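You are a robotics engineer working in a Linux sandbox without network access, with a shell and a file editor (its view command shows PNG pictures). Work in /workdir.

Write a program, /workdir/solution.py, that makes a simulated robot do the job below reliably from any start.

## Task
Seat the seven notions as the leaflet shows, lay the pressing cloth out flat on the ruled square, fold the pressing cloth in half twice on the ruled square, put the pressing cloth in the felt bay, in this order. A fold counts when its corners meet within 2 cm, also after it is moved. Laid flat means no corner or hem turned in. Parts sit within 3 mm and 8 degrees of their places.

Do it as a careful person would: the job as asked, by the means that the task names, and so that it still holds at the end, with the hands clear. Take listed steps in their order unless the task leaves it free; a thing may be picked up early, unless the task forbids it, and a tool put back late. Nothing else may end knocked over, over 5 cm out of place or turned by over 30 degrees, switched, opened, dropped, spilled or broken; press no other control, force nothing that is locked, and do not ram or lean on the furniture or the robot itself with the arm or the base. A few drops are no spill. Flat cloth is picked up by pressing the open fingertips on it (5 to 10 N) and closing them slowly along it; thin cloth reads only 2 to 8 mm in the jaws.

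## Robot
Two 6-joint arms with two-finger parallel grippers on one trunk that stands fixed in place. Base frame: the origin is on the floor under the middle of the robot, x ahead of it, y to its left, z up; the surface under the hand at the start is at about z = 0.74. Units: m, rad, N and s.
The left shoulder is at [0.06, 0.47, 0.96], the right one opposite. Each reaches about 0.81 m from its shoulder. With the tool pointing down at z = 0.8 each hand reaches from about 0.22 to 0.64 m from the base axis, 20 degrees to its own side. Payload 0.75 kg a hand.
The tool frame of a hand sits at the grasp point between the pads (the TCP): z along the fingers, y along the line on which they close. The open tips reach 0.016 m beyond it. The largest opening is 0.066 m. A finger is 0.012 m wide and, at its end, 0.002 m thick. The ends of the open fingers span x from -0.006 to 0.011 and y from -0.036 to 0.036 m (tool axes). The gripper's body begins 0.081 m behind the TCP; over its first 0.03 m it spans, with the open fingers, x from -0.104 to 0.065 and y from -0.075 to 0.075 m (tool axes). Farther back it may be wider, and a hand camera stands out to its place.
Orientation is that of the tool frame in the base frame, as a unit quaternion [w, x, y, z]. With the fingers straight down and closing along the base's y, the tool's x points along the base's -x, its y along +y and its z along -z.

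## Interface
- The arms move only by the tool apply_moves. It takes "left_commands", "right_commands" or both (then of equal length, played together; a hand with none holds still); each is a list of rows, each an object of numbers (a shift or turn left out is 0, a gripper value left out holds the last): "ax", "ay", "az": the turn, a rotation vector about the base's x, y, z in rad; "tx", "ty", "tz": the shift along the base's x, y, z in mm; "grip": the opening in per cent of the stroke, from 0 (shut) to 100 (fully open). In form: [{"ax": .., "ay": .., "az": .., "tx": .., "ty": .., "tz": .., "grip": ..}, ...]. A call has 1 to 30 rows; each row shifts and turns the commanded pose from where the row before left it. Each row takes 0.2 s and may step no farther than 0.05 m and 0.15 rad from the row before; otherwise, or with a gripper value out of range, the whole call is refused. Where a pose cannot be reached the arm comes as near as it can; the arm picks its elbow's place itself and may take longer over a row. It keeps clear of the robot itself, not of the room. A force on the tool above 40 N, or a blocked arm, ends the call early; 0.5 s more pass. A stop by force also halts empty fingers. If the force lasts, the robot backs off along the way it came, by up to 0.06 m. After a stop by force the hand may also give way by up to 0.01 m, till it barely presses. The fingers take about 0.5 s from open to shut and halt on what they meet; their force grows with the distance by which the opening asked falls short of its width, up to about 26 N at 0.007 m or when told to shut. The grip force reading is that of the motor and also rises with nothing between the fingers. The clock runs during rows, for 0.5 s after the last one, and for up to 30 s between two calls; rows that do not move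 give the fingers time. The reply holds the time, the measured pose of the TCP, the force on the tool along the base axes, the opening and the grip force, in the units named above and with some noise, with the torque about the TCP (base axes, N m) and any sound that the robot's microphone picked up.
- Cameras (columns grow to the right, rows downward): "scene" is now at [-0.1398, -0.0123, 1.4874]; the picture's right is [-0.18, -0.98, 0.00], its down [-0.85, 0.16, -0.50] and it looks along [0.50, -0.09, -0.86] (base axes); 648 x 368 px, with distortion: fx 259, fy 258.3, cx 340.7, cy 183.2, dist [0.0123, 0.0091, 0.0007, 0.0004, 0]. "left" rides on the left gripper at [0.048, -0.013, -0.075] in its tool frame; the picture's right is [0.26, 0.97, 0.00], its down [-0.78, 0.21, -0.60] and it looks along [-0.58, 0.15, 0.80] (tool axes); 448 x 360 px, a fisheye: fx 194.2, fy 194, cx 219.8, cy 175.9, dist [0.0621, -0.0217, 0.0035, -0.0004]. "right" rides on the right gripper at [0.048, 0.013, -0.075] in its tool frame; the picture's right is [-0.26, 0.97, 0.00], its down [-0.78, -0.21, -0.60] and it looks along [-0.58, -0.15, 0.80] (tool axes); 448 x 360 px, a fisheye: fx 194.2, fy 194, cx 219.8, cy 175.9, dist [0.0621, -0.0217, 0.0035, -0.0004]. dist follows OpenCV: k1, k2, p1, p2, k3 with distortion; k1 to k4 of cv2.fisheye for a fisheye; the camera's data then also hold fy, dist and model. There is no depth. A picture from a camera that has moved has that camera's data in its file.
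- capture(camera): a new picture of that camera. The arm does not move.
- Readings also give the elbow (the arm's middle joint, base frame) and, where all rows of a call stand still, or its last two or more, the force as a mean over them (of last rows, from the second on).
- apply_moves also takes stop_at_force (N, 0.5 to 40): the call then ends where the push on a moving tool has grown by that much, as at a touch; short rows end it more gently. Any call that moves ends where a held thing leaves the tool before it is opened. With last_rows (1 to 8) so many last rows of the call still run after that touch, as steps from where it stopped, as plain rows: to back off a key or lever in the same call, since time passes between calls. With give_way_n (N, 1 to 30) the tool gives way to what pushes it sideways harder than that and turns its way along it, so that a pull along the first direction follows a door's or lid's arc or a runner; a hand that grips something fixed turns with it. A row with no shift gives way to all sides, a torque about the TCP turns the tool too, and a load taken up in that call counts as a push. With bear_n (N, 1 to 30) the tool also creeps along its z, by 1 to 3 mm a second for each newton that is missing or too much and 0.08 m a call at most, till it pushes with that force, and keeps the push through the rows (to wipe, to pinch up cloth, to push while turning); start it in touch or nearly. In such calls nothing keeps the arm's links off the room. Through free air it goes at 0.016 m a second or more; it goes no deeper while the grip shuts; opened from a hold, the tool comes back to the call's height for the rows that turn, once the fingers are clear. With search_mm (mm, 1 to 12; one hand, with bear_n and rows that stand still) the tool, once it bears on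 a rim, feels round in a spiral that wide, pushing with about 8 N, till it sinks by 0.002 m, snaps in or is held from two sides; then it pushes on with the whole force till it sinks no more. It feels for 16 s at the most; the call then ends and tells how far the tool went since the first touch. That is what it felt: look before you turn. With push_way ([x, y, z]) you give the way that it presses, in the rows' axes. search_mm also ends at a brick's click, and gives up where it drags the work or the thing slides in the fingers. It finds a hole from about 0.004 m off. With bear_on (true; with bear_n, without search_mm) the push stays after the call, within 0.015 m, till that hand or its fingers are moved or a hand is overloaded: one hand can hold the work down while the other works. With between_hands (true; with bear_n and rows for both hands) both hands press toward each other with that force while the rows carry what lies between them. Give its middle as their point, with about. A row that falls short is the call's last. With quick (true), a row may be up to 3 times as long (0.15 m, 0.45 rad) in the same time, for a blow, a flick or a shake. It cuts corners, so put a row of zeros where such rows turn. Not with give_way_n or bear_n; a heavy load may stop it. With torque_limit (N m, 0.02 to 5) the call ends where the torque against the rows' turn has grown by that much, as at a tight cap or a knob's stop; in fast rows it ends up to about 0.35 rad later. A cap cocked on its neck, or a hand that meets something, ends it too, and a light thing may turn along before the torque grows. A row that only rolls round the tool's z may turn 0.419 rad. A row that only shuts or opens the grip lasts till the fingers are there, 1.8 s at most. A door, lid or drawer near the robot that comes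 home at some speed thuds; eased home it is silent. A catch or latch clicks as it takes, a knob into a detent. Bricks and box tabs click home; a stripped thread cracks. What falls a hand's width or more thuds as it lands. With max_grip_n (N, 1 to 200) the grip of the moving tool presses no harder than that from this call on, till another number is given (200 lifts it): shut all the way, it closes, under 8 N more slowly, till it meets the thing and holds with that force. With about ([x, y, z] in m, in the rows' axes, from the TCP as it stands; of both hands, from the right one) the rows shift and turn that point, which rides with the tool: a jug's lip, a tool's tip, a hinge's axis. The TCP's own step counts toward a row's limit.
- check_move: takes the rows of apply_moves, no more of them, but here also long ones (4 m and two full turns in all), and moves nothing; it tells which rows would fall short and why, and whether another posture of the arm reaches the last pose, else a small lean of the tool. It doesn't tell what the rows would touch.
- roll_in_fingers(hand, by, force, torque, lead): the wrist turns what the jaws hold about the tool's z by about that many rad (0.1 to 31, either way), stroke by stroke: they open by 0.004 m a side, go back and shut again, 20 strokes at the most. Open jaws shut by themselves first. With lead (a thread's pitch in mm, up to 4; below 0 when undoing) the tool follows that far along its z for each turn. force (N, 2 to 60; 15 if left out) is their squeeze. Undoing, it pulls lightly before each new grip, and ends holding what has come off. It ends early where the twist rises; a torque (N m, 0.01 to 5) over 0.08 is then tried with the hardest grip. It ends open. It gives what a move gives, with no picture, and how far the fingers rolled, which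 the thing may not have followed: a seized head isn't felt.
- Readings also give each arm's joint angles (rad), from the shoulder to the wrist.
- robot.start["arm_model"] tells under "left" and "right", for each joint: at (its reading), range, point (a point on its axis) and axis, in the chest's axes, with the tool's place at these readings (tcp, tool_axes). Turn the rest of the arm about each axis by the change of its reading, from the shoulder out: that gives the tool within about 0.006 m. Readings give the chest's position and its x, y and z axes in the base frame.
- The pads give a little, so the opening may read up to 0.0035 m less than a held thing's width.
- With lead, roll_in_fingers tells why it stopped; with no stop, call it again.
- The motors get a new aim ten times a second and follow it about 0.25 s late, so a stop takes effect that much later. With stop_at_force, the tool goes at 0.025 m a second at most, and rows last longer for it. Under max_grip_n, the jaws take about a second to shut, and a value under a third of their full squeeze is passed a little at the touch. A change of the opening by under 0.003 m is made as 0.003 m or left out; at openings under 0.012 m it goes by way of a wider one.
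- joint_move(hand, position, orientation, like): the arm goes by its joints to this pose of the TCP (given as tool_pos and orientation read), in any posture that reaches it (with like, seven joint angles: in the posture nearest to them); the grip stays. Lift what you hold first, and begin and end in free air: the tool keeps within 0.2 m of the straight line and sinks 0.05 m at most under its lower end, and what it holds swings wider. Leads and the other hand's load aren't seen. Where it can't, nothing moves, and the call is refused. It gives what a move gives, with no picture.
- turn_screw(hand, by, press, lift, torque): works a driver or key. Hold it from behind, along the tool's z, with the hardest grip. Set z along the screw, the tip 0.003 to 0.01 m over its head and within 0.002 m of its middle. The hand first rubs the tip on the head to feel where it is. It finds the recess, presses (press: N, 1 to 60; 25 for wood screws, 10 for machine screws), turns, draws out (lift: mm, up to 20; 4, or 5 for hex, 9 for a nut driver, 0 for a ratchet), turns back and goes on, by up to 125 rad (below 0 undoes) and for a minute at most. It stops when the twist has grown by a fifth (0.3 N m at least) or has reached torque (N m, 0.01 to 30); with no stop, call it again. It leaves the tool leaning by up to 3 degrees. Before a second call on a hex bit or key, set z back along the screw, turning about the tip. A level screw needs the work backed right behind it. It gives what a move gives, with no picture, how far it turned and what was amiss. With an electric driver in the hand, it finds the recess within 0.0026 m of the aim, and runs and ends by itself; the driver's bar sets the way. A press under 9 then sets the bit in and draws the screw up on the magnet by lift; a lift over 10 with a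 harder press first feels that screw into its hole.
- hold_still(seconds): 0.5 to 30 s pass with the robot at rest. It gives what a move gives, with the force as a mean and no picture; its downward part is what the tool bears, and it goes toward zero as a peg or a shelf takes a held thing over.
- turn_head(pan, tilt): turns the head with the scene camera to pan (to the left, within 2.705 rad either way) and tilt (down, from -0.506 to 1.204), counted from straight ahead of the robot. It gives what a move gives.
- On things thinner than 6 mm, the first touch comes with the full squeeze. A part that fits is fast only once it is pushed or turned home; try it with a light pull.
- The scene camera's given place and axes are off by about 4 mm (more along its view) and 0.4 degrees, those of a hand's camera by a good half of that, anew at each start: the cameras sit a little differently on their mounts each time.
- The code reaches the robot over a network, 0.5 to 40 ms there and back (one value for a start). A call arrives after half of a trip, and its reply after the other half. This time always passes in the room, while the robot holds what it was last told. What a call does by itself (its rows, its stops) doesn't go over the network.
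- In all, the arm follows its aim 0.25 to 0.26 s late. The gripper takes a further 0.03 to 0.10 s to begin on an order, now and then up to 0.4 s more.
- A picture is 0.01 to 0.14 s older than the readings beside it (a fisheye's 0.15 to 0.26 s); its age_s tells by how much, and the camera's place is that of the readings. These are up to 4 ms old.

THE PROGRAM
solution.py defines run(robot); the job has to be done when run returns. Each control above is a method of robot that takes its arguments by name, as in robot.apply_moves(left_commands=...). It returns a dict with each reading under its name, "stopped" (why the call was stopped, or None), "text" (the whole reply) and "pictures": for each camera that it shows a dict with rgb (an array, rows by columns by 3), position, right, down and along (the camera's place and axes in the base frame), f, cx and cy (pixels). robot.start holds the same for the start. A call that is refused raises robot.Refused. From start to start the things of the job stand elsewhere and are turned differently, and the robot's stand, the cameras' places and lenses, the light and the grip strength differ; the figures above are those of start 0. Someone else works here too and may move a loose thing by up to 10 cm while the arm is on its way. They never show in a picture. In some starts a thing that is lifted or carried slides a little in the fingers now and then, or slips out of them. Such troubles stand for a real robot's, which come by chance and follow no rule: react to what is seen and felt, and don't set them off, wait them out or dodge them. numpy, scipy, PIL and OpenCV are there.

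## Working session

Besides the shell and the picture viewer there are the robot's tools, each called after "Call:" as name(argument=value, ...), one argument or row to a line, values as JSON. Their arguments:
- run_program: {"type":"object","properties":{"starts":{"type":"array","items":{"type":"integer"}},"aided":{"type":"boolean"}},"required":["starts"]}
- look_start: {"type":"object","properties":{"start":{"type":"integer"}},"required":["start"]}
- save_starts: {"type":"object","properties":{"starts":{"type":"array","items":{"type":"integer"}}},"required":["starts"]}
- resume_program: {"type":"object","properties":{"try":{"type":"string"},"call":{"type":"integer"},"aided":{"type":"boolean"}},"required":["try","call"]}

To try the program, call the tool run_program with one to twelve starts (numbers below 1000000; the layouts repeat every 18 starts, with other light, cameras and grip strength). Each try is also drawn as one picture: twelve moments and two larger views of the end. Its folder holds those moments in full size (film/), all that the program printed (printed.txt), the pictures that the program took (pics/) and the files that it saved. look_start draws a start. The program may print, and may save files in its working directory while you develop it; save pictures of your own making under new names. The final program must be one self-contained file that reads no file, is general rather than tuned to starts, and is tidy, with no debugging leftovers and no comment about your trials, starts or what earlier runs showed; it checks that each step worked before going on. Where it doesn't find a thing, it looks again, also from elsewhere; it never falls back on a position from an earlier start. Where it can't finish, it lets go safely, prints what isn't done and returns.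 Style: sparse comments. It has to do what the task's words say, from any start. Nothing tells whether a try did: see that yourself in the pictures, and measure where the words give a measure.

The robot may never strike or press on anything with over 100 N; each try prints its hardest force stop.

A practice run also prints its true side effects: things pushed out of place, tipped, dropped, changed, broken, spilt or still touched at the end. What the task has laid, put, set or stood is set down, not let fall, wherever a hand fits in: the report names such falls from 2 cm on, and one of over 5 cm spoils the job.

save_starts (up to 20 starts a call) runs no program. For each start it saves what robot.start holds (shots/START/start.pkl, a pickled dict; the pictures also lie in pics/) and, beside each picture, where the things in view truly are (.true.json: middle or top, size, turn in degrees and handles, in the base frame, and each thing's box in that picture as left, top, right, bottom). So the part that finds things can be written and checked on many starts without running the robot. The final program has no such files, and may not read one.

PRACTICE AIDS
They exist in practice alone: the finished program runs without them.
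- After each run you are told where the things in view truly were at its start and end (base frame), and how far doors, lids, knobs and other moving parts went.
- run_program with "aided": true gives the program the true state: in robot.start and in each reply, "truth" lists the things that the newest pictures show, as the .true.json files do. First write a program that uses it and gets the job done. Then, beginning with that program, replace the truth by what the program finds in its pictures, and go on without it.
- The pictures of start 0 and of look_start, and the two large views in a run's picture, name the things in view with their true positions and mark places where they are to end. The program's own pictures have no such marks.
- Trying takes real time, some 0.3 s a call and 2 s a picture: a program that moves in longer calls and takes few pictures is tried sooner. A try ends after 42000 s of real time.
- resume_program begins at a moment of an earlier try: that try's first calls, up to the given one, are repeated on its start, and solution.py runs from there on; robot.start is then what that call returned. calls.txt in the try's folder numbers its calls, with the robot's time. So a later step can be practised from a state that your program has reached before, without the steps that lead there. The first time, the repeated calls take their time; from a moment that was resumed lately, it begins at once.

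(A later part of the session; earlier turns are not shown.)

View /workdir/view/a.png

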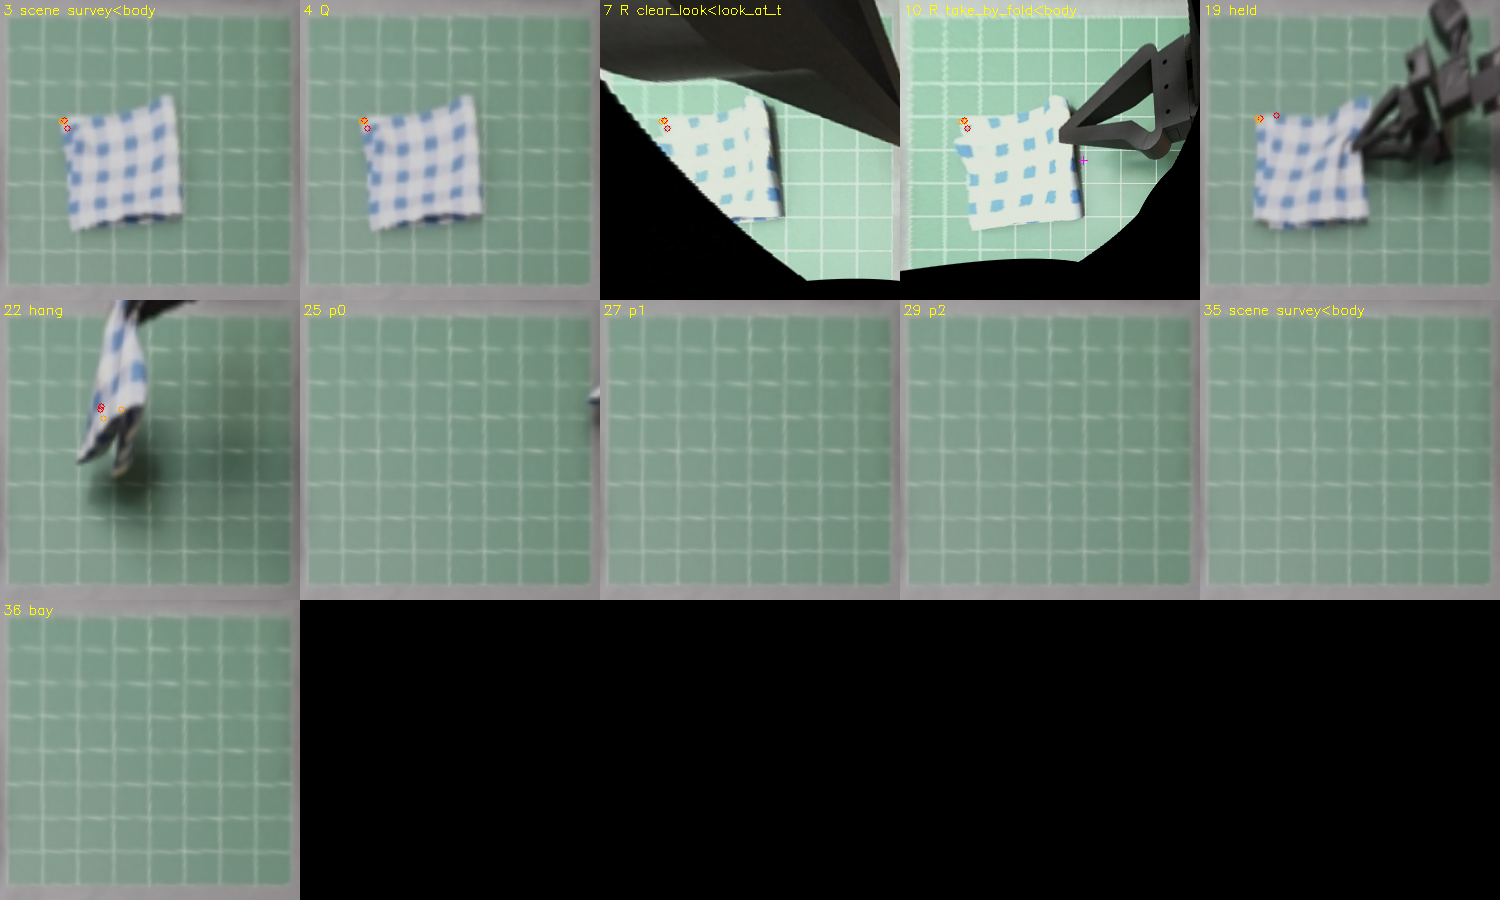

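View /workdir/runs/218_start148/film.png

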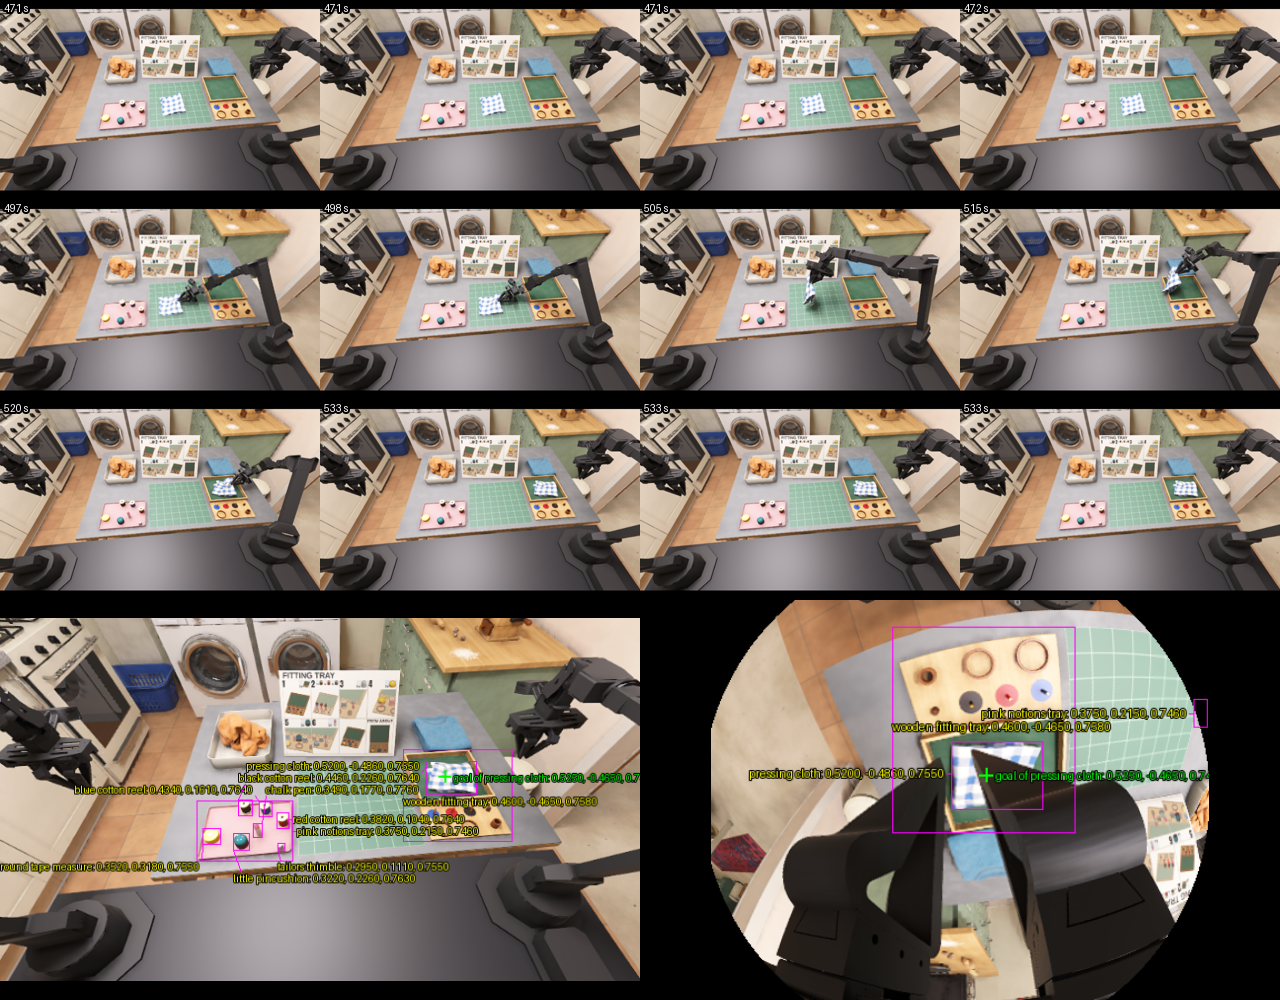

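```bash
cd /workdir; grep -n "^def \|^class " src/g_cloth.py; sed -n 1,130p src/g_cloth.py; cat common.py
```

```text
5:def surroundings(rig):
10:def touching(p, yaw, lean):
16:def pinch_pose(arm, p, ridge, width, solids, stray=0.45):
29:def corner_pose(arm, corner, way, solids):
37:def way_to_lay(a, b):
42:def holds_cloth(arm):
46:def press(rig, poses, widths, load=6.5):
54:def gather(rig, poses, width, load):
64:def pinch(rig, poses, width):
71:def survey(rig):
77:def close_map(rig, arm, height=0.001):
83:def hover(rig, poses, width=OPENING):
92:def corner_near(rig, arm, p, within=0.03):
97:def fingertip(arm, p, yaw=None):
104:def can_touch(arm, p):
108:def put_finger(rig, arm, p, load=6.0):
116:def stroke(rig, arm, route, load=6.0, step=0.012):
122:def lift(rig, *arms, by=0.05):
126:def release_cloth(rig, arms, away=np.zeros(3)):
138:def put_down(rig):
149:def slide(rig, route):
164:def shift_cloth(rig, local, shift):
175:def shift_corner(rig, corner, shift):
182:def shake_out(rig, spots):
197:def bring_onto_mat(rig, middle, within):
213:def held_at(rig, x, z, inward, slack):
229:def carry_hem(rig, stations, step=0.018):
234:def choose_pair(rig, cloth):
264:def take_corner(rig, arm, corner, way, solids):
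284:def crowded(rig, a, b, way):
292:def take_two_corners(rig, a, b, way):
314:def cloth_place(rig):
319:def draw_along(rig, paths):
329:def lay_out(rig, way):
350:def spread_pinches(rig, way):
360:def close_look(rig, arm, corner):
366:def sweep_out(rig, arm, corner, pin):
379:def sides_of(corners):
384:def middle_of(corners):
388:def lengthwise(corners):
392:def square_up(rig, cloth, place, spots, within, angle):
404:def smooth(rig):
432:def hang_and_lay(rig):
INSET = 0.022
CHANCE = np.random.default_rng(0)


def surroundings(rig):
    leaflet = rig.mat * Pose([MAT[0] / 2, 0, 0], turn([0, 0.35, 0]))
    return [PLATFORM, Solid(leaflet, [0, -0.24, 0], [0.05, 0.26, 0.29])] + rig.fixtures


def touching(p, yaw, lean):
    """The pose in which both fingertips touch the level of p, on either side of it."""
    R = tool_axes(yaw, lean * heading(yaw)[:2])
    return Pose(p - R @ [0.001, 0, TIP] + UP * 0.005 * abs(np.sin(lean)), R)


def pinch_pose(arm, p, ridge, width, solids, stray=0.45):
    """The easiest pose that pinches up a ridge through p, with its cost; None if there is none."""
    ridge = arm.outward(p) + wrap(ridge - arm.outward(p), np.pi)
    options = sorted(((lean ** 2 + 3 * off ** 2 + 0.1 * (ridge + off - arm.outward(p)) ** 2, ridge + off, lean)
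                      for off in np.linspace(-stray, stray, 7) for lean in np.radians(np.arange(-19, 39, 3.8))))
    for cost, yaw, lean in options:
        pose = touching(p, yaw, lean)
        if arm.reaches(pose) and clearance(pose, width, solids) > 0.005:
            pose.cost = cost
            return pose
    return None


def corner_pose(arm, corner, way, solids):
    """Two of the cloth's corners fold along their diagonal; the others buckle there and are pinched square to the hem."""
    if corner.folds_diagonally:
        return pinch_pose(arm, at_height(corner.p + INSET * corner.inward, TABLE), bearing(corner.inward), 0.05, solids)
    hem, ridge = (turn(UP * sense * way * arm.side * np.pi / 4) @ corner.inward for sense in (1, -1))
    return pinch_pose(arm, at_height(corner.p + 0.03 * hem + 0.015 * ridge, TABLE), bearing(ridge), 0.05, solids, 0.15)


def way_to_lay(a, b):
    """1 if cloth held by these corners, a on the left, lies as it is when drawn away from the robot; else -1."""
    return 1 if np.cross(b.p - a.p, a.inward + b.inward)[2] < 0 else -1


def holds_cloth(arm):
    return 0.0007 < arm.width < 0.012


def press(rig, poses, widths, load=6.5):
    above = {arm: pose.shifted(UP * 0.008) for arm, pose in poses.items()}
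    rig.move({arm: [pose.shifted(UP * 0.03), pose] for arm, pose in above.items()}, 0.02, widths)
    rig.settle(above, 0.0015, 4)
    return rig.play({arm: [pose.shifted(UP * z) for z in (0.005, 0.002, 0, 0, 0)] for arm, pose in poses.items()},
                    loads=np.array([0, 0, 0, 0.5, 1]) * load)


def gather(rig, poses, width, load):
    """Shuts the fingers along the cloth under pressure, which a stopped call takes off."""
    press(rig, poses, dict.fromkeys(poses, width), load)
    rig.pause()
    for _ in range(6):
        if rig.grip(dict.fromkeys(poses, 0.0), int(max(arm.width for arm in poses) / 0.006) + 1):
            return
        rig.play({arm: [arm.pose.shifted(UP * (pose.p[2] - arm.pose.p[2]))] * 2 for arm, pose in poses.items()}, loads=load)


def pinch(rig, poses, width):
    """A narrow, light pinch takes the top layer alone, a wide one takes all that lies under the fingers."""
    gather(rig, poses, width, 130 * width)
    rig.move({arm: arm.pose.shifted(UP * 0.02) for arm in poses}, 0.008)
    return all(holds_cloth(arm) for arm in poses)


def survey(rig):
    rig.park(*rig.arms)
    rig.pause()
    return ClothMap(rig.scene(), rig.mat, free=rig.free)


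def close_map(rig, arm, height=0.001):
    """The cloth as the hand's camera shows it, or the scene camera where glare blinds that."""
    cloth = ClothMap(look_on_mat(rig, arm), rig.mat, 0.001, height, rig.free)
    return ClothMap(rig.scene(), rig.mat, 0.001, height, rig.free) if cloth.dazzled else cloth


def hover(rig, poses, width=OPENING):
    """Takes the hands to where their cameras have these poses' fingertips in clear view."""
    routes = {}
    for arm, pose in poses.items():
        spot = pose.shifted(UP * 0.075)
        routes[arm] = [arm.pose.shifted(UP * np.clip(0.86 - arm.pose.p[2], 0, 0.2)), spot.shifted(UP * 0.05), spot]
    rig.move(routes, 0.035, dict.fromkeys(poses, width))


def corner_near(rig, arm, p, within=0.03):
    corners = close_map(rig, arm).corners(p, within)
    return corners[0] if corners else None


def fingertip(arm, p, yaw=None):
    """The pose in which the shut fingers end at p."""
    lean = arm.lean_to_reach(p + UP * TIP) - np.clip((0.26 - p[0]) / 0.04, 0, 1) * np.array([0.25, 0])
    R = tool_axes(arm.outward(p) if yaw is None else yaw, lean)
    return Pose(p - R @ [0.001, 0, TIP] + UP * 0.005 * np.sin(length(lean)), R)


def can_touch(arm, p):
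    return length(arm.lean_to_reach(p + UP * TIP)) < 0.6 and p[0] > 0.21


def put_finger(rig, arm, p, load=6.0):
    pose = fingertip(arm, p)
    rig.go(arm, [arm.pose.shifted(UP * np.clip(0.84 - arm.pose.p[2], 0, 0.2)), pose.shifted(UP * 0.08),
                 pose.shifted(UP * 0.03)], width=0.0, within=0.003)
    return rig.play({arm: [pose.shifted(UP * z) for z in (0.022, 0.012, 0.005, 0.001, 0, 0)]},
                    loads=np.array([0, 0, 0, 0, 0.5, 1]) * load)


def stroke(rig, arm, route, load=6.0, step=0.012):
    points = np.concatenate([np.linspace(a, b, int(length(b - a) / step) + 2)[1:] for a, b in zip(route, route[1:])])
    poses = [fingertip(arm, p) for p in itertools.takewhile(lambda p: can_touch(arm, p), points)]
    return bool(poses) and rig.play({arm: poses}, loads=load)


def lift(rig, *arms, by=0.05):
    rig.move({arm: arm.pose.shifted(UP * by) for arm in arms}, 0.02)


def release_cloth(rig, arms, away=np.zeros(3)):
    """Lets go and lifts the hands, shutting them to feel whether cloth has clung to a finger."""
    for width in (0.034, 0.05, OPENING):
        rig.let_go(arms, width)
        rig.move({arm: [arm.pose.shifted(away + UP * 0.025), arm.pose.shifted(2 * away + UP * 0.06)] for arm in arms}, 0.015)
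BRIEF2=[]
import sys
_scene=Rig.scene; _lom=look_on_mat
def _tag(): 
    f=sys._getframe(2)
    f=f.f_back if f.f_code.co_name=='close_map' else f
    return f.f_code.co_name+'<'+f.f_back.f_code.co_name
def _s(rig):
    v=_scene(rig); keep('scene '+_tag(),v); return v
Rig.scene=_s
def look_on_mat(rig,arm):
    v=_lom(rig,arm); keep(arm.name[0].upper()+' '+_tag(),v,sure=v.sure); return v
def DEV(tag,cams=''):
    keep(tag,_scene(RIG)); t=SPY.truth.get('pressing cloth')
    for a in RIG.arms:
        if a.name[0] in cams: keep(a.name[0].upper()+' '+tag,RIG.look(a))
    if t: print(SPY.n,tag,(1e3*(np.array(t['own_corners'])-SPY.truth['ruled square']['top'])).round().astype(int).tolist(),t['lies_open'],t['top_z'],[a.width for a in RIG.arms])
def resume(robot):
    rig=Rig(robot); k=min(STATES_AT,key=lambda c:abs(c-robot.start['clock'])); restore(rig,STATES_AT[k]); print('state at',k,robot.start['clock']); BRIEF2.append(f"dt {robot.start['clock']-k:.1f}"); _scene(rig)
    return rig,rig.left,rig.right
def begin(robot):
    rig=Rig(robot); L,R=rig.arms
    rig.park(L,R); calibrate_scene(rig); calibrate_arm(rig,R); rig.park(R); calibrate_arm(rig,L); mark(rig,'calibrated')
    return rig,L,R
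real_run=run
def run(robot): devrun(robot,body)
_pinch=pinch; PICS=False
def pinch(rig,poses,*a,**k):
    r=_pinch(rig,poses,*a,**k)
    for arm,pose in poses.items():
        y,l=yaw_and_lean(pose.R)
        print(SPY.n,'pinch',arm.name,(1e3*rig.mat.local(pose([0,0,TIP]))).round(),'yaw',round(np.degrees(y)),'lean',round(np.degrees(length(l))),'drift',(1e3*(arm.pose.p-pose.p)).round(),'w',arm.width,r)
        if PICS: keep(arm.name[0].upper()+' pinched',rig.look(arm))
    return r
def tip_pose(arm,p,yaw=None,margin=0.0):
    lean=arm.lean_to_reach(p+UP*TIP,REACH-margin)
    R=tool_axes(arm.outward(p) if yaw is None else yaw,lean)
    return Pose(p-R@[0.001,0,TIP]+UP*0.005*np.sin(length(lean)),R)
def put(rig,arm,pose,load,width=0.0):
    rig.move({arm:[arm.pose.shifted(UP*np.clip(0.82-arm.pose.p[2],0,1)),pose.shifted(UP*0.06),pose.shifted(UP*0.025)]},0.03,{arm:width})
    rig.settle({arm:pose.shifted(UP*0.025)},0.002,3)
    rig.play({arm:[pose.shifted(UP*z) for z in (0.018,0.01,0.004,0.001,0,0)]},loads=np.array([0,0,0,0,0.5,1])*load)
def closeup(rig,arm,p,tag):
    pose=arm.over(at_height(p,0.82)-0.02*heading(arm.outward(p)))
    rig.go(arm,[arm.pose.shifted(UP*np.clip(0.82-arm.pose.p[2],0,1)),pose],width=OPENING,within=0.01); v=look_on_mat(rig,arm); LOG[-1]['tag']=tag; LOG[-1]['spot']=p
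    t=SPY.truth['pressing cloth']; C=(1e3*(np.array(t['own_corners'])-SPY.truth['ruled square']['top'])).round().astype(int)
    print(SPY.n,tag,C[np.argmin(length(C-1e3*rig.mat.local(p)))].tolist(),t['lies_open'])
def wipe(rig,arm,a,b,load,width=0.0,yaw=None):
    put(rig,arm,tip_pose(arm,a,yaw),load,width)
    n=int(length(b-a)/0.006)
    ok=rig.play({arm:[tip_pose(arm,p,yaw) for p in np.linspace(a,b,n)]},loads=load)
    rig.move({arm:arm.pose.shifted(UP*0.05)},0.02)
def flick(rig,arm,a,out,yaw,load=4):
    put(rig,arm,tip_pose(arm,a,yaw),load,0.014)
    w=np.linspace(0.014,0.066,12)
    rig.play({arm:[tip_pose(arm,a+out*(x-0.014)/2,yaw) for x in w]},{arm:w},loads=load)
    rig.move({arm:arm.pose.shifted(UP*0.05)},0.02)
def own(rig,i=None):
    C=np.array(SPY.truth['pressing cloth']['own_corners'])-SPY.truth['ruled square']['top']+rig.mat.p
    return C if i is None else C[i]
def sides(rig):
    C=own(rig); return (1e3*length((C-np.roll(C,-1,0))[:,:2])).round().tolist()
WATCH=set()
def watch(name,cams=''):
    f=globals()[name]
    def g(*a,**k):
        r=f(*a,**k); DEV('mid '+name,cams)
        print('      tips',[(1e3*RIG.mat.local(tip_of(x))).round().astype(int).tolist() for x in RIG.arms]); return r
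    globals()[name]=g
def loud_tips():
    def t(s,c,w):
        r=_tip(s,c,w)
        if s.view.fisheye: print('   tip',None if r is None else (1e3*s.mat.local(r)[:2]).round().tolist(),s.view.sure)
        return r
    ClothMap.tip=t
def gaps(rig):
    C=own(rig); print('gaps',{f'{i}{j}':(round(1e3*length((C[i]-C[j])[:2])),round(1e3*length(C[i]-C[j]))) for i,j in itertools.combinations(range(4),2) if length(C[i]-C[j])<0.12})
def mm(p): return (1e3*RIG.mat.local(p)).round().astype(int).tolist()
def loud_loads():
    f=Rig.play
    def g(s,paths,grips=None,loads=0.0,**k):
        r=f(s,paths,grips,loads,**k)
        if np.any(loads):
            print('   load',[(a.name[0],mm(P[0]([0,0,TIP])),mm(P[-1]([0,0,TIP])),(1e3*(tip_of(a)-P[-1]([0,0,TIP]))).round(1).tolist(),a.force.tolist()) for a,P in paths.items()])
        return r
    Rig.play=g
def watchm(cls,name,cams=''):
    f=getattr(cls,name)
    def g(*a,**k):
        r=f(*a,**k); DEV('mid '+name,cams)
        print('      tips',[mm(tip_of(x)) for x in RIG.arms],r); return r
    setattr(cls,name,g)
_sq=ClothMap.square_corner
def loud_square():
    def t(s,*a):
        r=_sq(s,*a)
        if s.view.fisheye: print('   square',mm(a[0].p)[:2],None if r is None else (mm(r.p)[:2],mm(r.tip)[:2]),s.view.sure)
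        return r
    ClothMap.square_corner=t
def loud_crease(rig,c,tag):
    print('  ',tag,[mm(p)[:2] for p in c.ends.values()],[(int(np.degrees(yaw_and_lean(p.R)[0])),int(np.degrees(length(yaw_and_lean(p.R)[1])))) for p in c.poses.values()])
    hover(rig,c.poses); [look_on_mat(rig,a) for a in rig.arms]
    c.take(); DEV('shut'); c.hang(); DEV('hanging'); keep('held',rig.look(rig.right)); c.lay(); rig.park(*rig.arms); DEV('laid'); gaps(rig); mark(rig,tag)
def brief(tag):
    v=_scene(RIG); keep(tag,v); C=(1e3*(np.array(SPY.truth['pressing cloth']['own_corners'])-SPY.truth['ruled square']['top'])).round().astype(int)
    print(SPY.n,tag,C.tolist(),'top z',round(1e3*(SPY.truth['pressing cloth']['top_z']-TABLE)),[round(1e3*a.width,1) for a in RIG.arms])
def side_look(rig,p,tag='held side'):
    R=rig.right; Rr=tool_axes(np.pi/2,[0,0.55]); pose=Pose(at_height(p,TABLE+0.02)-[0,0.03,0]-Rr@[0,0,TIP],Rr)
    rig.go(R,[R.pose.shifted(UP*np.clip(0.84-R.pose.p[2],0,1)),pose.shifted(UP*0.06),pose],width=OPENING,within=0.01); keep(tag,rig.look(R))
def tell(tag,sort=False):
    T=(1e3*RIG.mat.local(own(RIG))).round().astype(int); g=[int(length(a-b)) for a,b in itertools.combinations(T,2) if length(a-b)<110]
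    BRIEF.append(f"{SPY.n} {tag} {str(T.tolist()).replace(' ','')} top {round(1e3*(SPY.truth['pressing cloth']['top_z']-TABLE))} w {[round(1e3*a.width,1) for a in RIG.arms]} gap {g if len(g)<3 else max(g)}")
def reset_strip(rig,home,ahead):
    L,R=rig.arms; left=np.cross(UP,ahead)
    for _ in range(2):
        T=own(rig); far,near=T[:2],T[2:]
        if far[0]@ahead<near[0]@ahead: far,near=near,far
        if min(length(T[0]-T[3]),length(T[1]-T[2]))>0.294: return
        f=far[np.argmin(far@ahead)]; n=near[np.argmax(near@ahead)]
        paths={}
        for arm,p,s in ((R,f,1),(L,n,-1)):
            off=-s*0.025*ahead+0.03*left
            paths[arm]=[fingertip(arm,at_height(q,TABLE)) for q in np.linspace(p+off,home+s*0.156*ahead+off,10)]
        hover(rig,{a:p[0] for a,p in paths.items()},0.0); draw_along(rig,paths)
```

```bash
cd /workdir; cat > e80.py <<'E'
def offs(tag):
    v=_scene(RIG); keep(tag,v); C=1e3*RIG.mat.local(own(RIG)); D=(C[1:]-C[0]).round().astype(int)
    print(SPY.n,tag,str(D.tolist()).replace(' ',''),'c0',(1e3*(RIG.tray.local(own(RIG)[0])-BAY)).round(),'tip',(1e3*(RIG.tray.local(tip_of(RIG.right))-BAY)).round(),'top',round(1e3*(SPY.truth['pressing cloth']['top_z']-TABLE)),'w',round(1e3*RIG.right.width,1))
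def peek(rig):
    R=rig.right; p=own(rig)[0]; hover(rig,{R:fingertip(R,p+[-0.05,0,0.03],0.0)}); keep('z bay',rig.look(R),spot=p-[0.03,0.03,0])
def body(robot):
    rig,L,R=resume(robot)
    if Q.get('stow'):
        c=survey(rig); offs('Q'); find_tray(rig,NOTIONS)
        if not take_by_fold(rig,c): return
        offs('held'); lay_in_bay(rig); survey(rig); offs('bay'); mark(rig,'bay')
    for inset,d,load in Q['strokes']:
        peek(rig); offs('peek')
        a=at_height(own(rig)[2],rig.tray.p[2]+0.003)-np.r_[inset,0]/1e3; b=a+np.r_[d,0]/1e3
        hover(rig,{R:fingertip(R,a)},0.0); press(rig,{R:fingertip(R,a)},{R:0.0},load); offs('pressed')
        rig.play({R:[fingertip(R,p) for p in np.linspace(a,b,int(length(b-a)/0.003)+2)]},loads=load); offs(f'stroked {d} {load}')
        lift(rig,R)
    peek(rig); offs('end')
E
./p.sh e80.py 209_start148 'Q=dict(stow=1,strokes=[((25,25),(0,25),2),((25,25),(10,0),2),((25,25),(0,10),5),((25,25),(-10,-10),2)])'
```

```text
(no output)
```

Call:
resume_program(
  try="209_start148",
  call=247,
  aided=true,
)

```text
start 148: the program ran to its end; ended at 584 s after 84 calls; force stops 0; side effects: none; picture: runs/219_start148/film.png
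truly, at the start (base frame, m): blue cotton reel middle [0.434, 0.161, 0.764], turned 82.0 degrees; red cotton reel middle [0.382, 0.104, 0.764], turned 111.0 degrees; black cotton reel middle [0.446, 0.226, 0.764], turned 150.0 degrees; tailors thimble middle [0.295, 0.111, 0.755], turned 57.0 degrees; round tape measure middle [0.352, 0.318, 0.755], turned 94.0 degrees; little pincushion middle [0.322, 0.226, 0.763], turned 37.0 degrees; chalk pen middle [0.349, 0.177, 0.776], turned -177.0 degrees; pressing cloth middle [0.57, 0.291, 0.756], its own corners [[0.523, 0.396, 0.741], [0.51, 0.25, 0.74], [0.628, 0.237, 0.741], [0.639, 0.386, 0.741]], 30% lying open; ruled square top [0.45, -0.13, 0.74], turned -90.0 degrees; felt bay top [0.525, -0.465, 0.748], turned -90.0 degrees; pink notions tray middle [0.375, 0.215, 0.746], turned -90.0 degrees
truly, at the end (base frame, m): blue cotton reel middle [0.434, 0.161, 0.764], turned 82.0 degrees; red cotton reel middle [0.382, 0.104, 0.764], turned 111.0 degrees; black cotton reel middle [0.446, 0.226, 0.764], turned 150.0 degrees; tailors thimble middle [0.295, 0.111, 0.755], turned 57.0 degrees; round tape measure middle [0.352, 0.318, 0.755], turned 94.0 degrees; little pincushion middle [0.322, 0.226, 0.763], turned 37.0 degrees; chalk pen middle [0.349, 0.177, 0.776], turned -177.0 degrees; pressing cloth middle [0.521, -0.431, 0.752], its own corners [[0.581, -0.354, 0.749], [0.578, -0.353, 0.749], [0.574, -0.353, 0.761], [0.574, -0.348, 0.749]], 27% lying open; ruled square top [0.45, -0.13, 0.74], turned -90.0 degrees; felt bay top [0.525, -0.465, 0.748], turned -90.0 degrees; wooden fitting tray middle [0.46, -0.465, 0.758], turned -90.0 degrees; folded blue t-shirt middle [0.755, -0.52, 0.771], turned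 -89.0 degrees; folded blue t-shirt middle [0.765, -0.516, 0.75], turned -91.0 degrees; leaflet middle [0.774, -0.11, 0.873], turned -95.0 degrees; pink notions tray middle [0.375, 0.215, 0.746], turned -90.0 degrees
state at 471.2 471.2
4 Q [[-2,0,0],[-11,-3,3],[-2,5,1]] c0 [-37. 449.  -7.] tip [-189.  -32.  273.] top 20 w 66.0
20 held [[-2,1,0],[-11,-2,3],[-2,6,1]] c0 [-35. 454.  -7.] tip [-95. 334.  21.] top 36 w 3.0
29 bay [[-2,2,0],[-8,0,3],[-2,9,0]] c0 [68. 81.  1.] tip [-187.  -44.  269.] top 28 w 16.0
== call 29 t 521.1 bay
33 peek [[-2,2,0],[-8,0,3],[-2,9,0]] c0 [68. 81.  1.] tip [ 15.  80. 100.] top 28 w 65.8
40 pressed [[-3,1,0],[-6,-1,3],[-3,8,1]] c0 [68. 82.  1.] tip [38. 58.  6.] top 28 w 0.0
42 stroked (0, 25) 2 [[-3,0,0],[-6,-2,5],[-4,8,3]] c0 [ 61. 111.   1.] tip [34. 83.  3.] top 29 w 0.0
47 peek [[-3,1,0],[-5,-2,4],[-4,8,3]] c0 [ 60. 111.   1.] tip [ 14. 111. 112.] top 29 w 65.8
51 pressed [[-3,1,0],[-6,-2,4],[-3,8,3]] c0 [ 60. 111.   1.] tip [31. 84.  3.] top 29 w 0.0
53 stroked (10, 0) 2 [[-3,1,0],[-6,-2,4],[-3,8,4]] c0 [ 71. 111.   1.] tip [41. 84.  2.] top 28 w 0.0
58 peek [[-3,1,0],[-7,-1,3],[-4,8,2]] c0 [ 71. 110.   1.] tip [ 24. 111. 112.] top 29 w 65.8
64 pressed [[-2,1,-1],[-6,-1,5],[-3,8,2]] c0 [ 70. 110.   1.] tip [40. 84.  2.] top 29 w 0.0
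66 stroked (0, 10) 5 [[-2,1,-1],[-17,-12,23],[-9,1,0]] c0 [ 70. 118.   1.] tip [40. 98.  2.] top 32 w 0.0
71 peek [[-2,1,0],[-10,-2,21],[-10,1,0]] c0 [ 70. 118.   1.] tip [ 25. 118. 113.] top 30 w 65.8
77 pressed [[-2,1,-1],[-14,-10,22],[-10,1,0]] c0 [ 70. 118.   1.] tip [35. 91.  2.] top 31 w 0.0
79 stroked (-10, -10) 2 [[-3,1,0],[-8,1,9],[-7,7,0]] c0 [ 58. 111.   1.] tip [23. 82.  2.] top 29 w 0.0
84 end [[-3,1,0],[-7,1,12],[-7,6,0]] c0 [ 56. 112.   1.] tip [  8. 112. 109.] top 29 w 66.0
```

```bash
cd /workdir; python3 zz.py 219_start148 'z bay' 5 300 0.07
```

```text
(no output)
```

View /workdir/view/a.png

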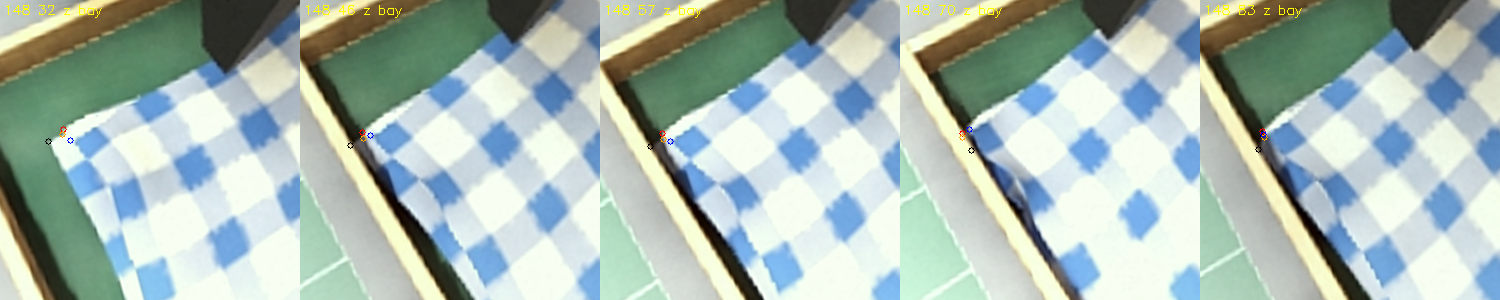

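```bash
cd /workdir; grep -l "taut" runs/*/log.txt | sed 's/runs.//; s/_start.*//' | uniq -c | tr '\n' ' '; for d in runs/{207,208,205,206,203,204}_start*; do l=$(grep -h -E " (F2|taut|Q|BAY) " $d/log.txt 2>/dev/null | cut -d' ' -f2- | tail -4 | tr -d ' ' | tr '\n' '|' | cut -c1-260); [ -n "$l" ] && echo "$(basename $d | sed 's/_start/\//') $l"; done
```

```text
      1 137       1 138       1 204 204/66 taut[[159,-43,3],[151,-40,1],[157,-46,13],[154,-48,4]]topz19[0.0,0.0]|
```

```bash
cd /workdir; cat > an1.py <<'E'
import re,glob,numpy as np,sys,ast
for d in sorted(sum([glob.glob(f'runs/{r}_start*') for r in sys.argv[1].split(',')],[])):
    L=open(d+'/log.txt').read().split('\n'); land=None
    for i,l in enumerate(L):
        if ' landing ' in l:
            try: land=ast.literal_eval(re.search(r'landing (\(.*\))',l)[1])
            except Exception as e: land=None
        if ' pull ' in l: pull=l.split(' pull ')[1]
        if ' F2 ' in l and land and land[2]:
            j=next((j for j in range(i,min(i+12,len(L))) if re.match(r'\s+\[\[.*top',L[j])),None)
            if j is None: continue
            T=np.array(ast.literal_eval(re.search(r'(\[\[.*\]\]) top',L[j])[1])); B=np.array(land[2]); end=np.array(land[1][1]); tip=np.array(land[0][1]); endL=np.array(land[1][0])
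            o=np.argsort(B[:,0]); n,fa=o[:2],o[2:]
            if set(n)!={2,3}:
                n=n[np.argsort(B[n,2])]; fa=fa[np.argsort(-B[fa,2])]; O=[fa[0],fa[1],n[0],n[1]]; T=T[O]; B=B[O]
            f=lambda v:','.join(f'{int(x):3d}' for x in v)
            print(d[5:8],d[14:],'c3-tip',f((B[3]-tip)),'c2-tip',f(B[2]-tip),'| c3-end',f(T[3,:2]-end),'c2-end',f(T[2,:2]-end),'z',T[2,2],'| end-c0',f(end-B[0,:2]),'end-out',f(end-[B[:2,0].max(),B[:2,1].min()]),'moved',f((T[0]-B[0])[:2]),'span',f(endL-end),pull.split()[-1][:5])
E
python3 an1.py 209,215,217; grep -h "^Q=" runs/215_start148/solution.py runs/217_start163/solution.py;  grep -h "FROM_END [-+] 0" runs/215_start148/solution.py; for s in 148 149 152 153 154 155 156 158 161; do echo $s $(tail -4 runs/215_start$s/printed.txt | grep -o "^  [ABCD]" | tr -d '\n'); done
```

```text
209 148 c3-tip -20,-15, 18 c2-tip -15,  0, -3 | c3-end  22,-18 c2-end  14, -4 z 4 | end-c0 -13, 21 end-out -15, 21 moved   3,  1 span -11,113 5,15,
209 149 c3-tip  -3,-24, 19 c2-tip  -6,-16, 13 | c3-end  10,-28 c2-end  13,-20 z 11 | end-c0 -16, 17 end-out -16, 17 moved  -2, -2 span -12,119 -3,8,
209 152 c3-tip -18, -6,  6 c2-tip -16,-17, 12 | c3-end  19, -7 c2-end  19,-19 z 5 | end-c0 -17, 23 end-out -17, 23 moved   3,  2 span  -9,113 2,-11
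209 153 c3-tip -18,  2, -3 c2-tip -12, -3, -7 | c3-end  19, -4 c2-end  16, -6 z 4 | end-c0 -15, 19 end-out -15, 19 moved  -4,  1 span -11,118 6,-5,
209 154 c3-tip -26,-10, 12 c2-tip -21,-13,  7 | c3-end  30,-16 c2-end  25,-14 z 5 | end-c0 -15, 22 end-out -17, 22 moved  -6, -4 span -15,112 5,-3,
209 155 c3-tip -11,  0, -9 c2-tip -12, -8,-10 | c3-end  16,  9 c2-end  18,  3 z 17 | end-c0 -17, 17 end-out -17, 17 moved  -4,  4 span -15,117 -1,-8
209 157 c3-tip -19,  0,  1 c2-tip -18,  0, -5 | c3-end  20, -4 c2-end  15, -4 z 7 | end-c0 -13, 13 end-out -14, 13 moved  -5, -1 span  -7,120 2,0,-
209 158 c3-tip -23,-16, 16 c2-tip -22,-15,  6 | c3-end  28, -4 c2-end  28,  4 z 5 | end-c0 -15, 23 end-out -16, 23 moved  10, 18 span  -6,109 1,1,-
209 159 c3-tip -12,-21, 17 c2-tip -18,  5, -6 | c3-end  23,-17 c2-end  22,  1 z 18 | end-c0 -18, 21 end-out -18, 21 moved  -3,  1 span -10,112 -7,26
209 160 c3-tip -12,-20, 16 c2-tip -19,  1, -1 | c3-end  16,-20 c2-end  18, -5 z 4 | end-c0 -15, 19 end-out -15, 19 moved  -6,  1 span -11,111 -7,21
209 161 c3-tip -17,-16, 15 c2-tip -18,-14, 11 | c3-end  19,-18 c2-end  20,-14 z 8 | end-c0 -16, 18 end-out -16, 18 moved  -1, -1 span  -6,115 0,2,-
215 148 c3-tip -26,-15, 27 c2-tip -22, -6,  0 | c3-end  31,-21 c2-end  18,-21 z 19 | end-c0 -16, 15 end-out -21, 15 moved   5,  0 span -13,119 w2.2
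215 149 c3-tip -12,-21, 19 c2-tip -17,-16, 13 | c3-end  12,-25 c2-end  16,-18 z 8 | end-c0 -18, 14 end-out -18, 14 moved  -2,  0 span -15,118 w2.2
215 152 c3-tip -15,-19, 21 c2-tip -17,-16, 11 | c3-end  20,-21 c2-end  16,-14 z 10 | end-c0 -16, 21 end-out -17, 21 moved   6, 11 span -17,100 w1.9
215 153 c3-tip -11,-20, 18 c2-tip -19, -1,  2 | c3-end  13,-28 c2-end  12,-15 z 23 | end-c0 -23, 18 end-out -24, 18 moved  -8, -3 span -11,115 w2.4
215 154 c3-tip -13,-22, 20 c2-tip  -7,-10,  8 | c3-end  17,-29 c2-end  11,-16 z 8 | end-c0 -15, 20 end-out -17, 20 moved  -4, -4 span -16,114 w1.8
215 155 c3-tip  -4,-22, 19 c2-tip  -6,-18, 14 | c3-end  16,-20 c2-end   9,-17 z 18 | end-c0 -13, 15 end-out -15, 15 moved   2,  7 span -22,103 w2.0
215 156 c3-tip -24,-18, 15 c2-tip -30,-15, 13 | c3-end  28,-19 c2-end  31,-17 z 1 | end-c0 -24, 20 end-out -24, 20 moved  -1, -1 span -18,114 w2.0
215 158 c3-tip  -7,-23, 19 c2-tip -11, -5,  4 | c3-end  16,-13 c2-end  17,  7 z 10 | end-c0 -13, 15 end-out -15, 15 moved   5,  8 span  -3,117 w2.2
215 160 c3-tip -16,-19, 21 c2-tip -19,-16, 18 | c3-end  22,-22 c2-end  25,-16 z 8 | end-c0 -21, 17 end-out -21, 17 moved  -4, -1 span -14,116 w1.8
215 161 c3-tip   0,-18, 15 c2-tip  -6, -8,  7 | c3-end  -1,-15 c2-end  12, -1 z 6 | end-c0 -15, 20 end-out -15, 20 moved   0,  0 span  -9,118 w1.7
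217 163 c3-tip -26,-18, 24 c2-tip -21,-24, 15 | c3-end  30,-24 c2-end  23,-23 z 6 | end-c0 -21, 17 end-out -28, 17 moved   4,  0 span  -5,119 w2.0
217 165 c3-tip -36,-23,  9 c2-tip -26,-20,-13 | c3-end  39,-19 c2-end  37,  1 z 9 | end-c0 -28, 26 end-out -28, 26 moved   0,  3 span  -8,112 w1.8
217 166 c3-tip  -9,-24, 22 c2-tip -19,-24, 16 | c3-end   8,-27 c2-end  25,-19 z 15 | end-c0 -30, 16 end-out -31, 16 moved   0,  1 span  -9,117 w2.2
217 167 c3-tip -14,-24, 26 c2-tip  -3,-24, 20 | c3-end  18,-27 c2-end   9,-26 z 4 | end-c0 -28, 17 end-out -29, 17 moved   4,  1 span -13,119 w2.1
217 168 c3-tip -31,-19,  5 c2-tip -18,-12,  8 | c3-end  32,-13 c2-end  18,-17 z 6 | end-c0 -25, 19 end-out -30, 19 moved   3,  1 span  -5,120 w2.0
217 169 c3-tip -23,-28, 20 c2-tip -15,-26, 21 | c3-end  26,-29 c2-end  19,-30 z 7 | end-c0 -28, 20 end-out -28, 20 moved   5,  0 span  -9,117 w2.0
217 170 c3-tip -17,-20, 18 c2-tip -18,-20, 15 | c3-end  22,-22 c2-end  23,-21 z 5 | end-c0 -28, 14 end-out -32, 14 moved  -4,  5 span -10,114 w1.9
217 176 c3-tip -20,-23, 16 c2-tip -10,-10, 11 | c3-end  28,-25 c2-end  20,-14 z 8 | end-c0 -31, 26 end-out -31, 26 moved  -5, -4 span  -8,112 w2.2
217 177 c3-tip -22,-17, 15 c2-tip -10,-15, 12 | c3-end  21,-20 c2-end  16,-20 z 9 | end-c0 -26, 21 end-out -29, 21 moved  -1,  3 span -12,111 w2.3
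Q=dict(cloth=1,rounds=1,skip=2,vars=["Page.ENTRY=[(0.003,0.003),(0.009,0.003),(0.009,0.008),(0.018,0.0035)];Page.FROM_END=0.0175","Page.ENTRY=[(0.003,0.002),(0.017,0.002)];Page.FROM_END=0.0175","Page.ENTRY=[(0.003,0.0025),(0.016,0.0025)];Page.FROM_END=0.023"])
Q=dict(cloth=1,rounds=2,top=1,vars=["Page.ARCH=0.012","Page.ARCH=0.021"])
            ends[arm] = far[arm] + shift + depth * way - ahead * (self.FROM_END - 0.002)
148 A B C
149 B C A
152 C A B
153 A B C
154 B C A
155 C A B
156 C A B C
158 B C A B
161 B C A
```

```bash
cd /workdir; cat > hp.py <<'E'
from dev import *
ims=[]
for r in sys.argv[1].split(','):
    V=[v for v in views(r) if v.tag=='held page'][-1:]
    for v in V:
        im=np.clip(v.rgb,0,255).astype(np.uint8); c=v.project(np.array(v.spot)).round().astype(int); S=1.4
        x0,y0=c[0]-100,c[1]-70; im=cv2.resize(np.ascontiguousarray(im[y0:y0+200,x0:x0+200]),None,fx=S,fy=S,interpolation=cv2.INTER_CUBIC)
        if 'pressing cloth' in v.truth:
            C=np.array(v.truth['pressing cloth']['own_corners'])+v.mat.p-v.truth['ruled square']['top']
            for p,col in zip(list(C)+[np.array(v.spot)],[(255,0,0),(255,160,0),(0,0,255),(255,0,255),(0,255,0)]):
                u=(v.project(p)-[x0,y0])*S; cv2.circle(im,(int(u[0]),int(u[1])),4,col,1)
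        print(r,(1e3*(v.pose.p-v.spot)).round())
        ims.append(label(im,f'{r[:3]}/{r[9:]} {v.call}'))
show('a',montage(ims,int(sys.argv[2]),1.0))
E
python3 hp.py $(for s in 163 165 166 167 168 169 170 176 177; do echo -n 217_start$s,; done; for s in 148 149 152 153 154 155 156 158 160; do echo -n 215_start$s,; done; echo 215_start161) 5 | head -3
```

```text
217_start163 [-47. -60.  71.]
217_start165 [-45. -55.  70.]
217_start166 [-44. -57.  71.]
```

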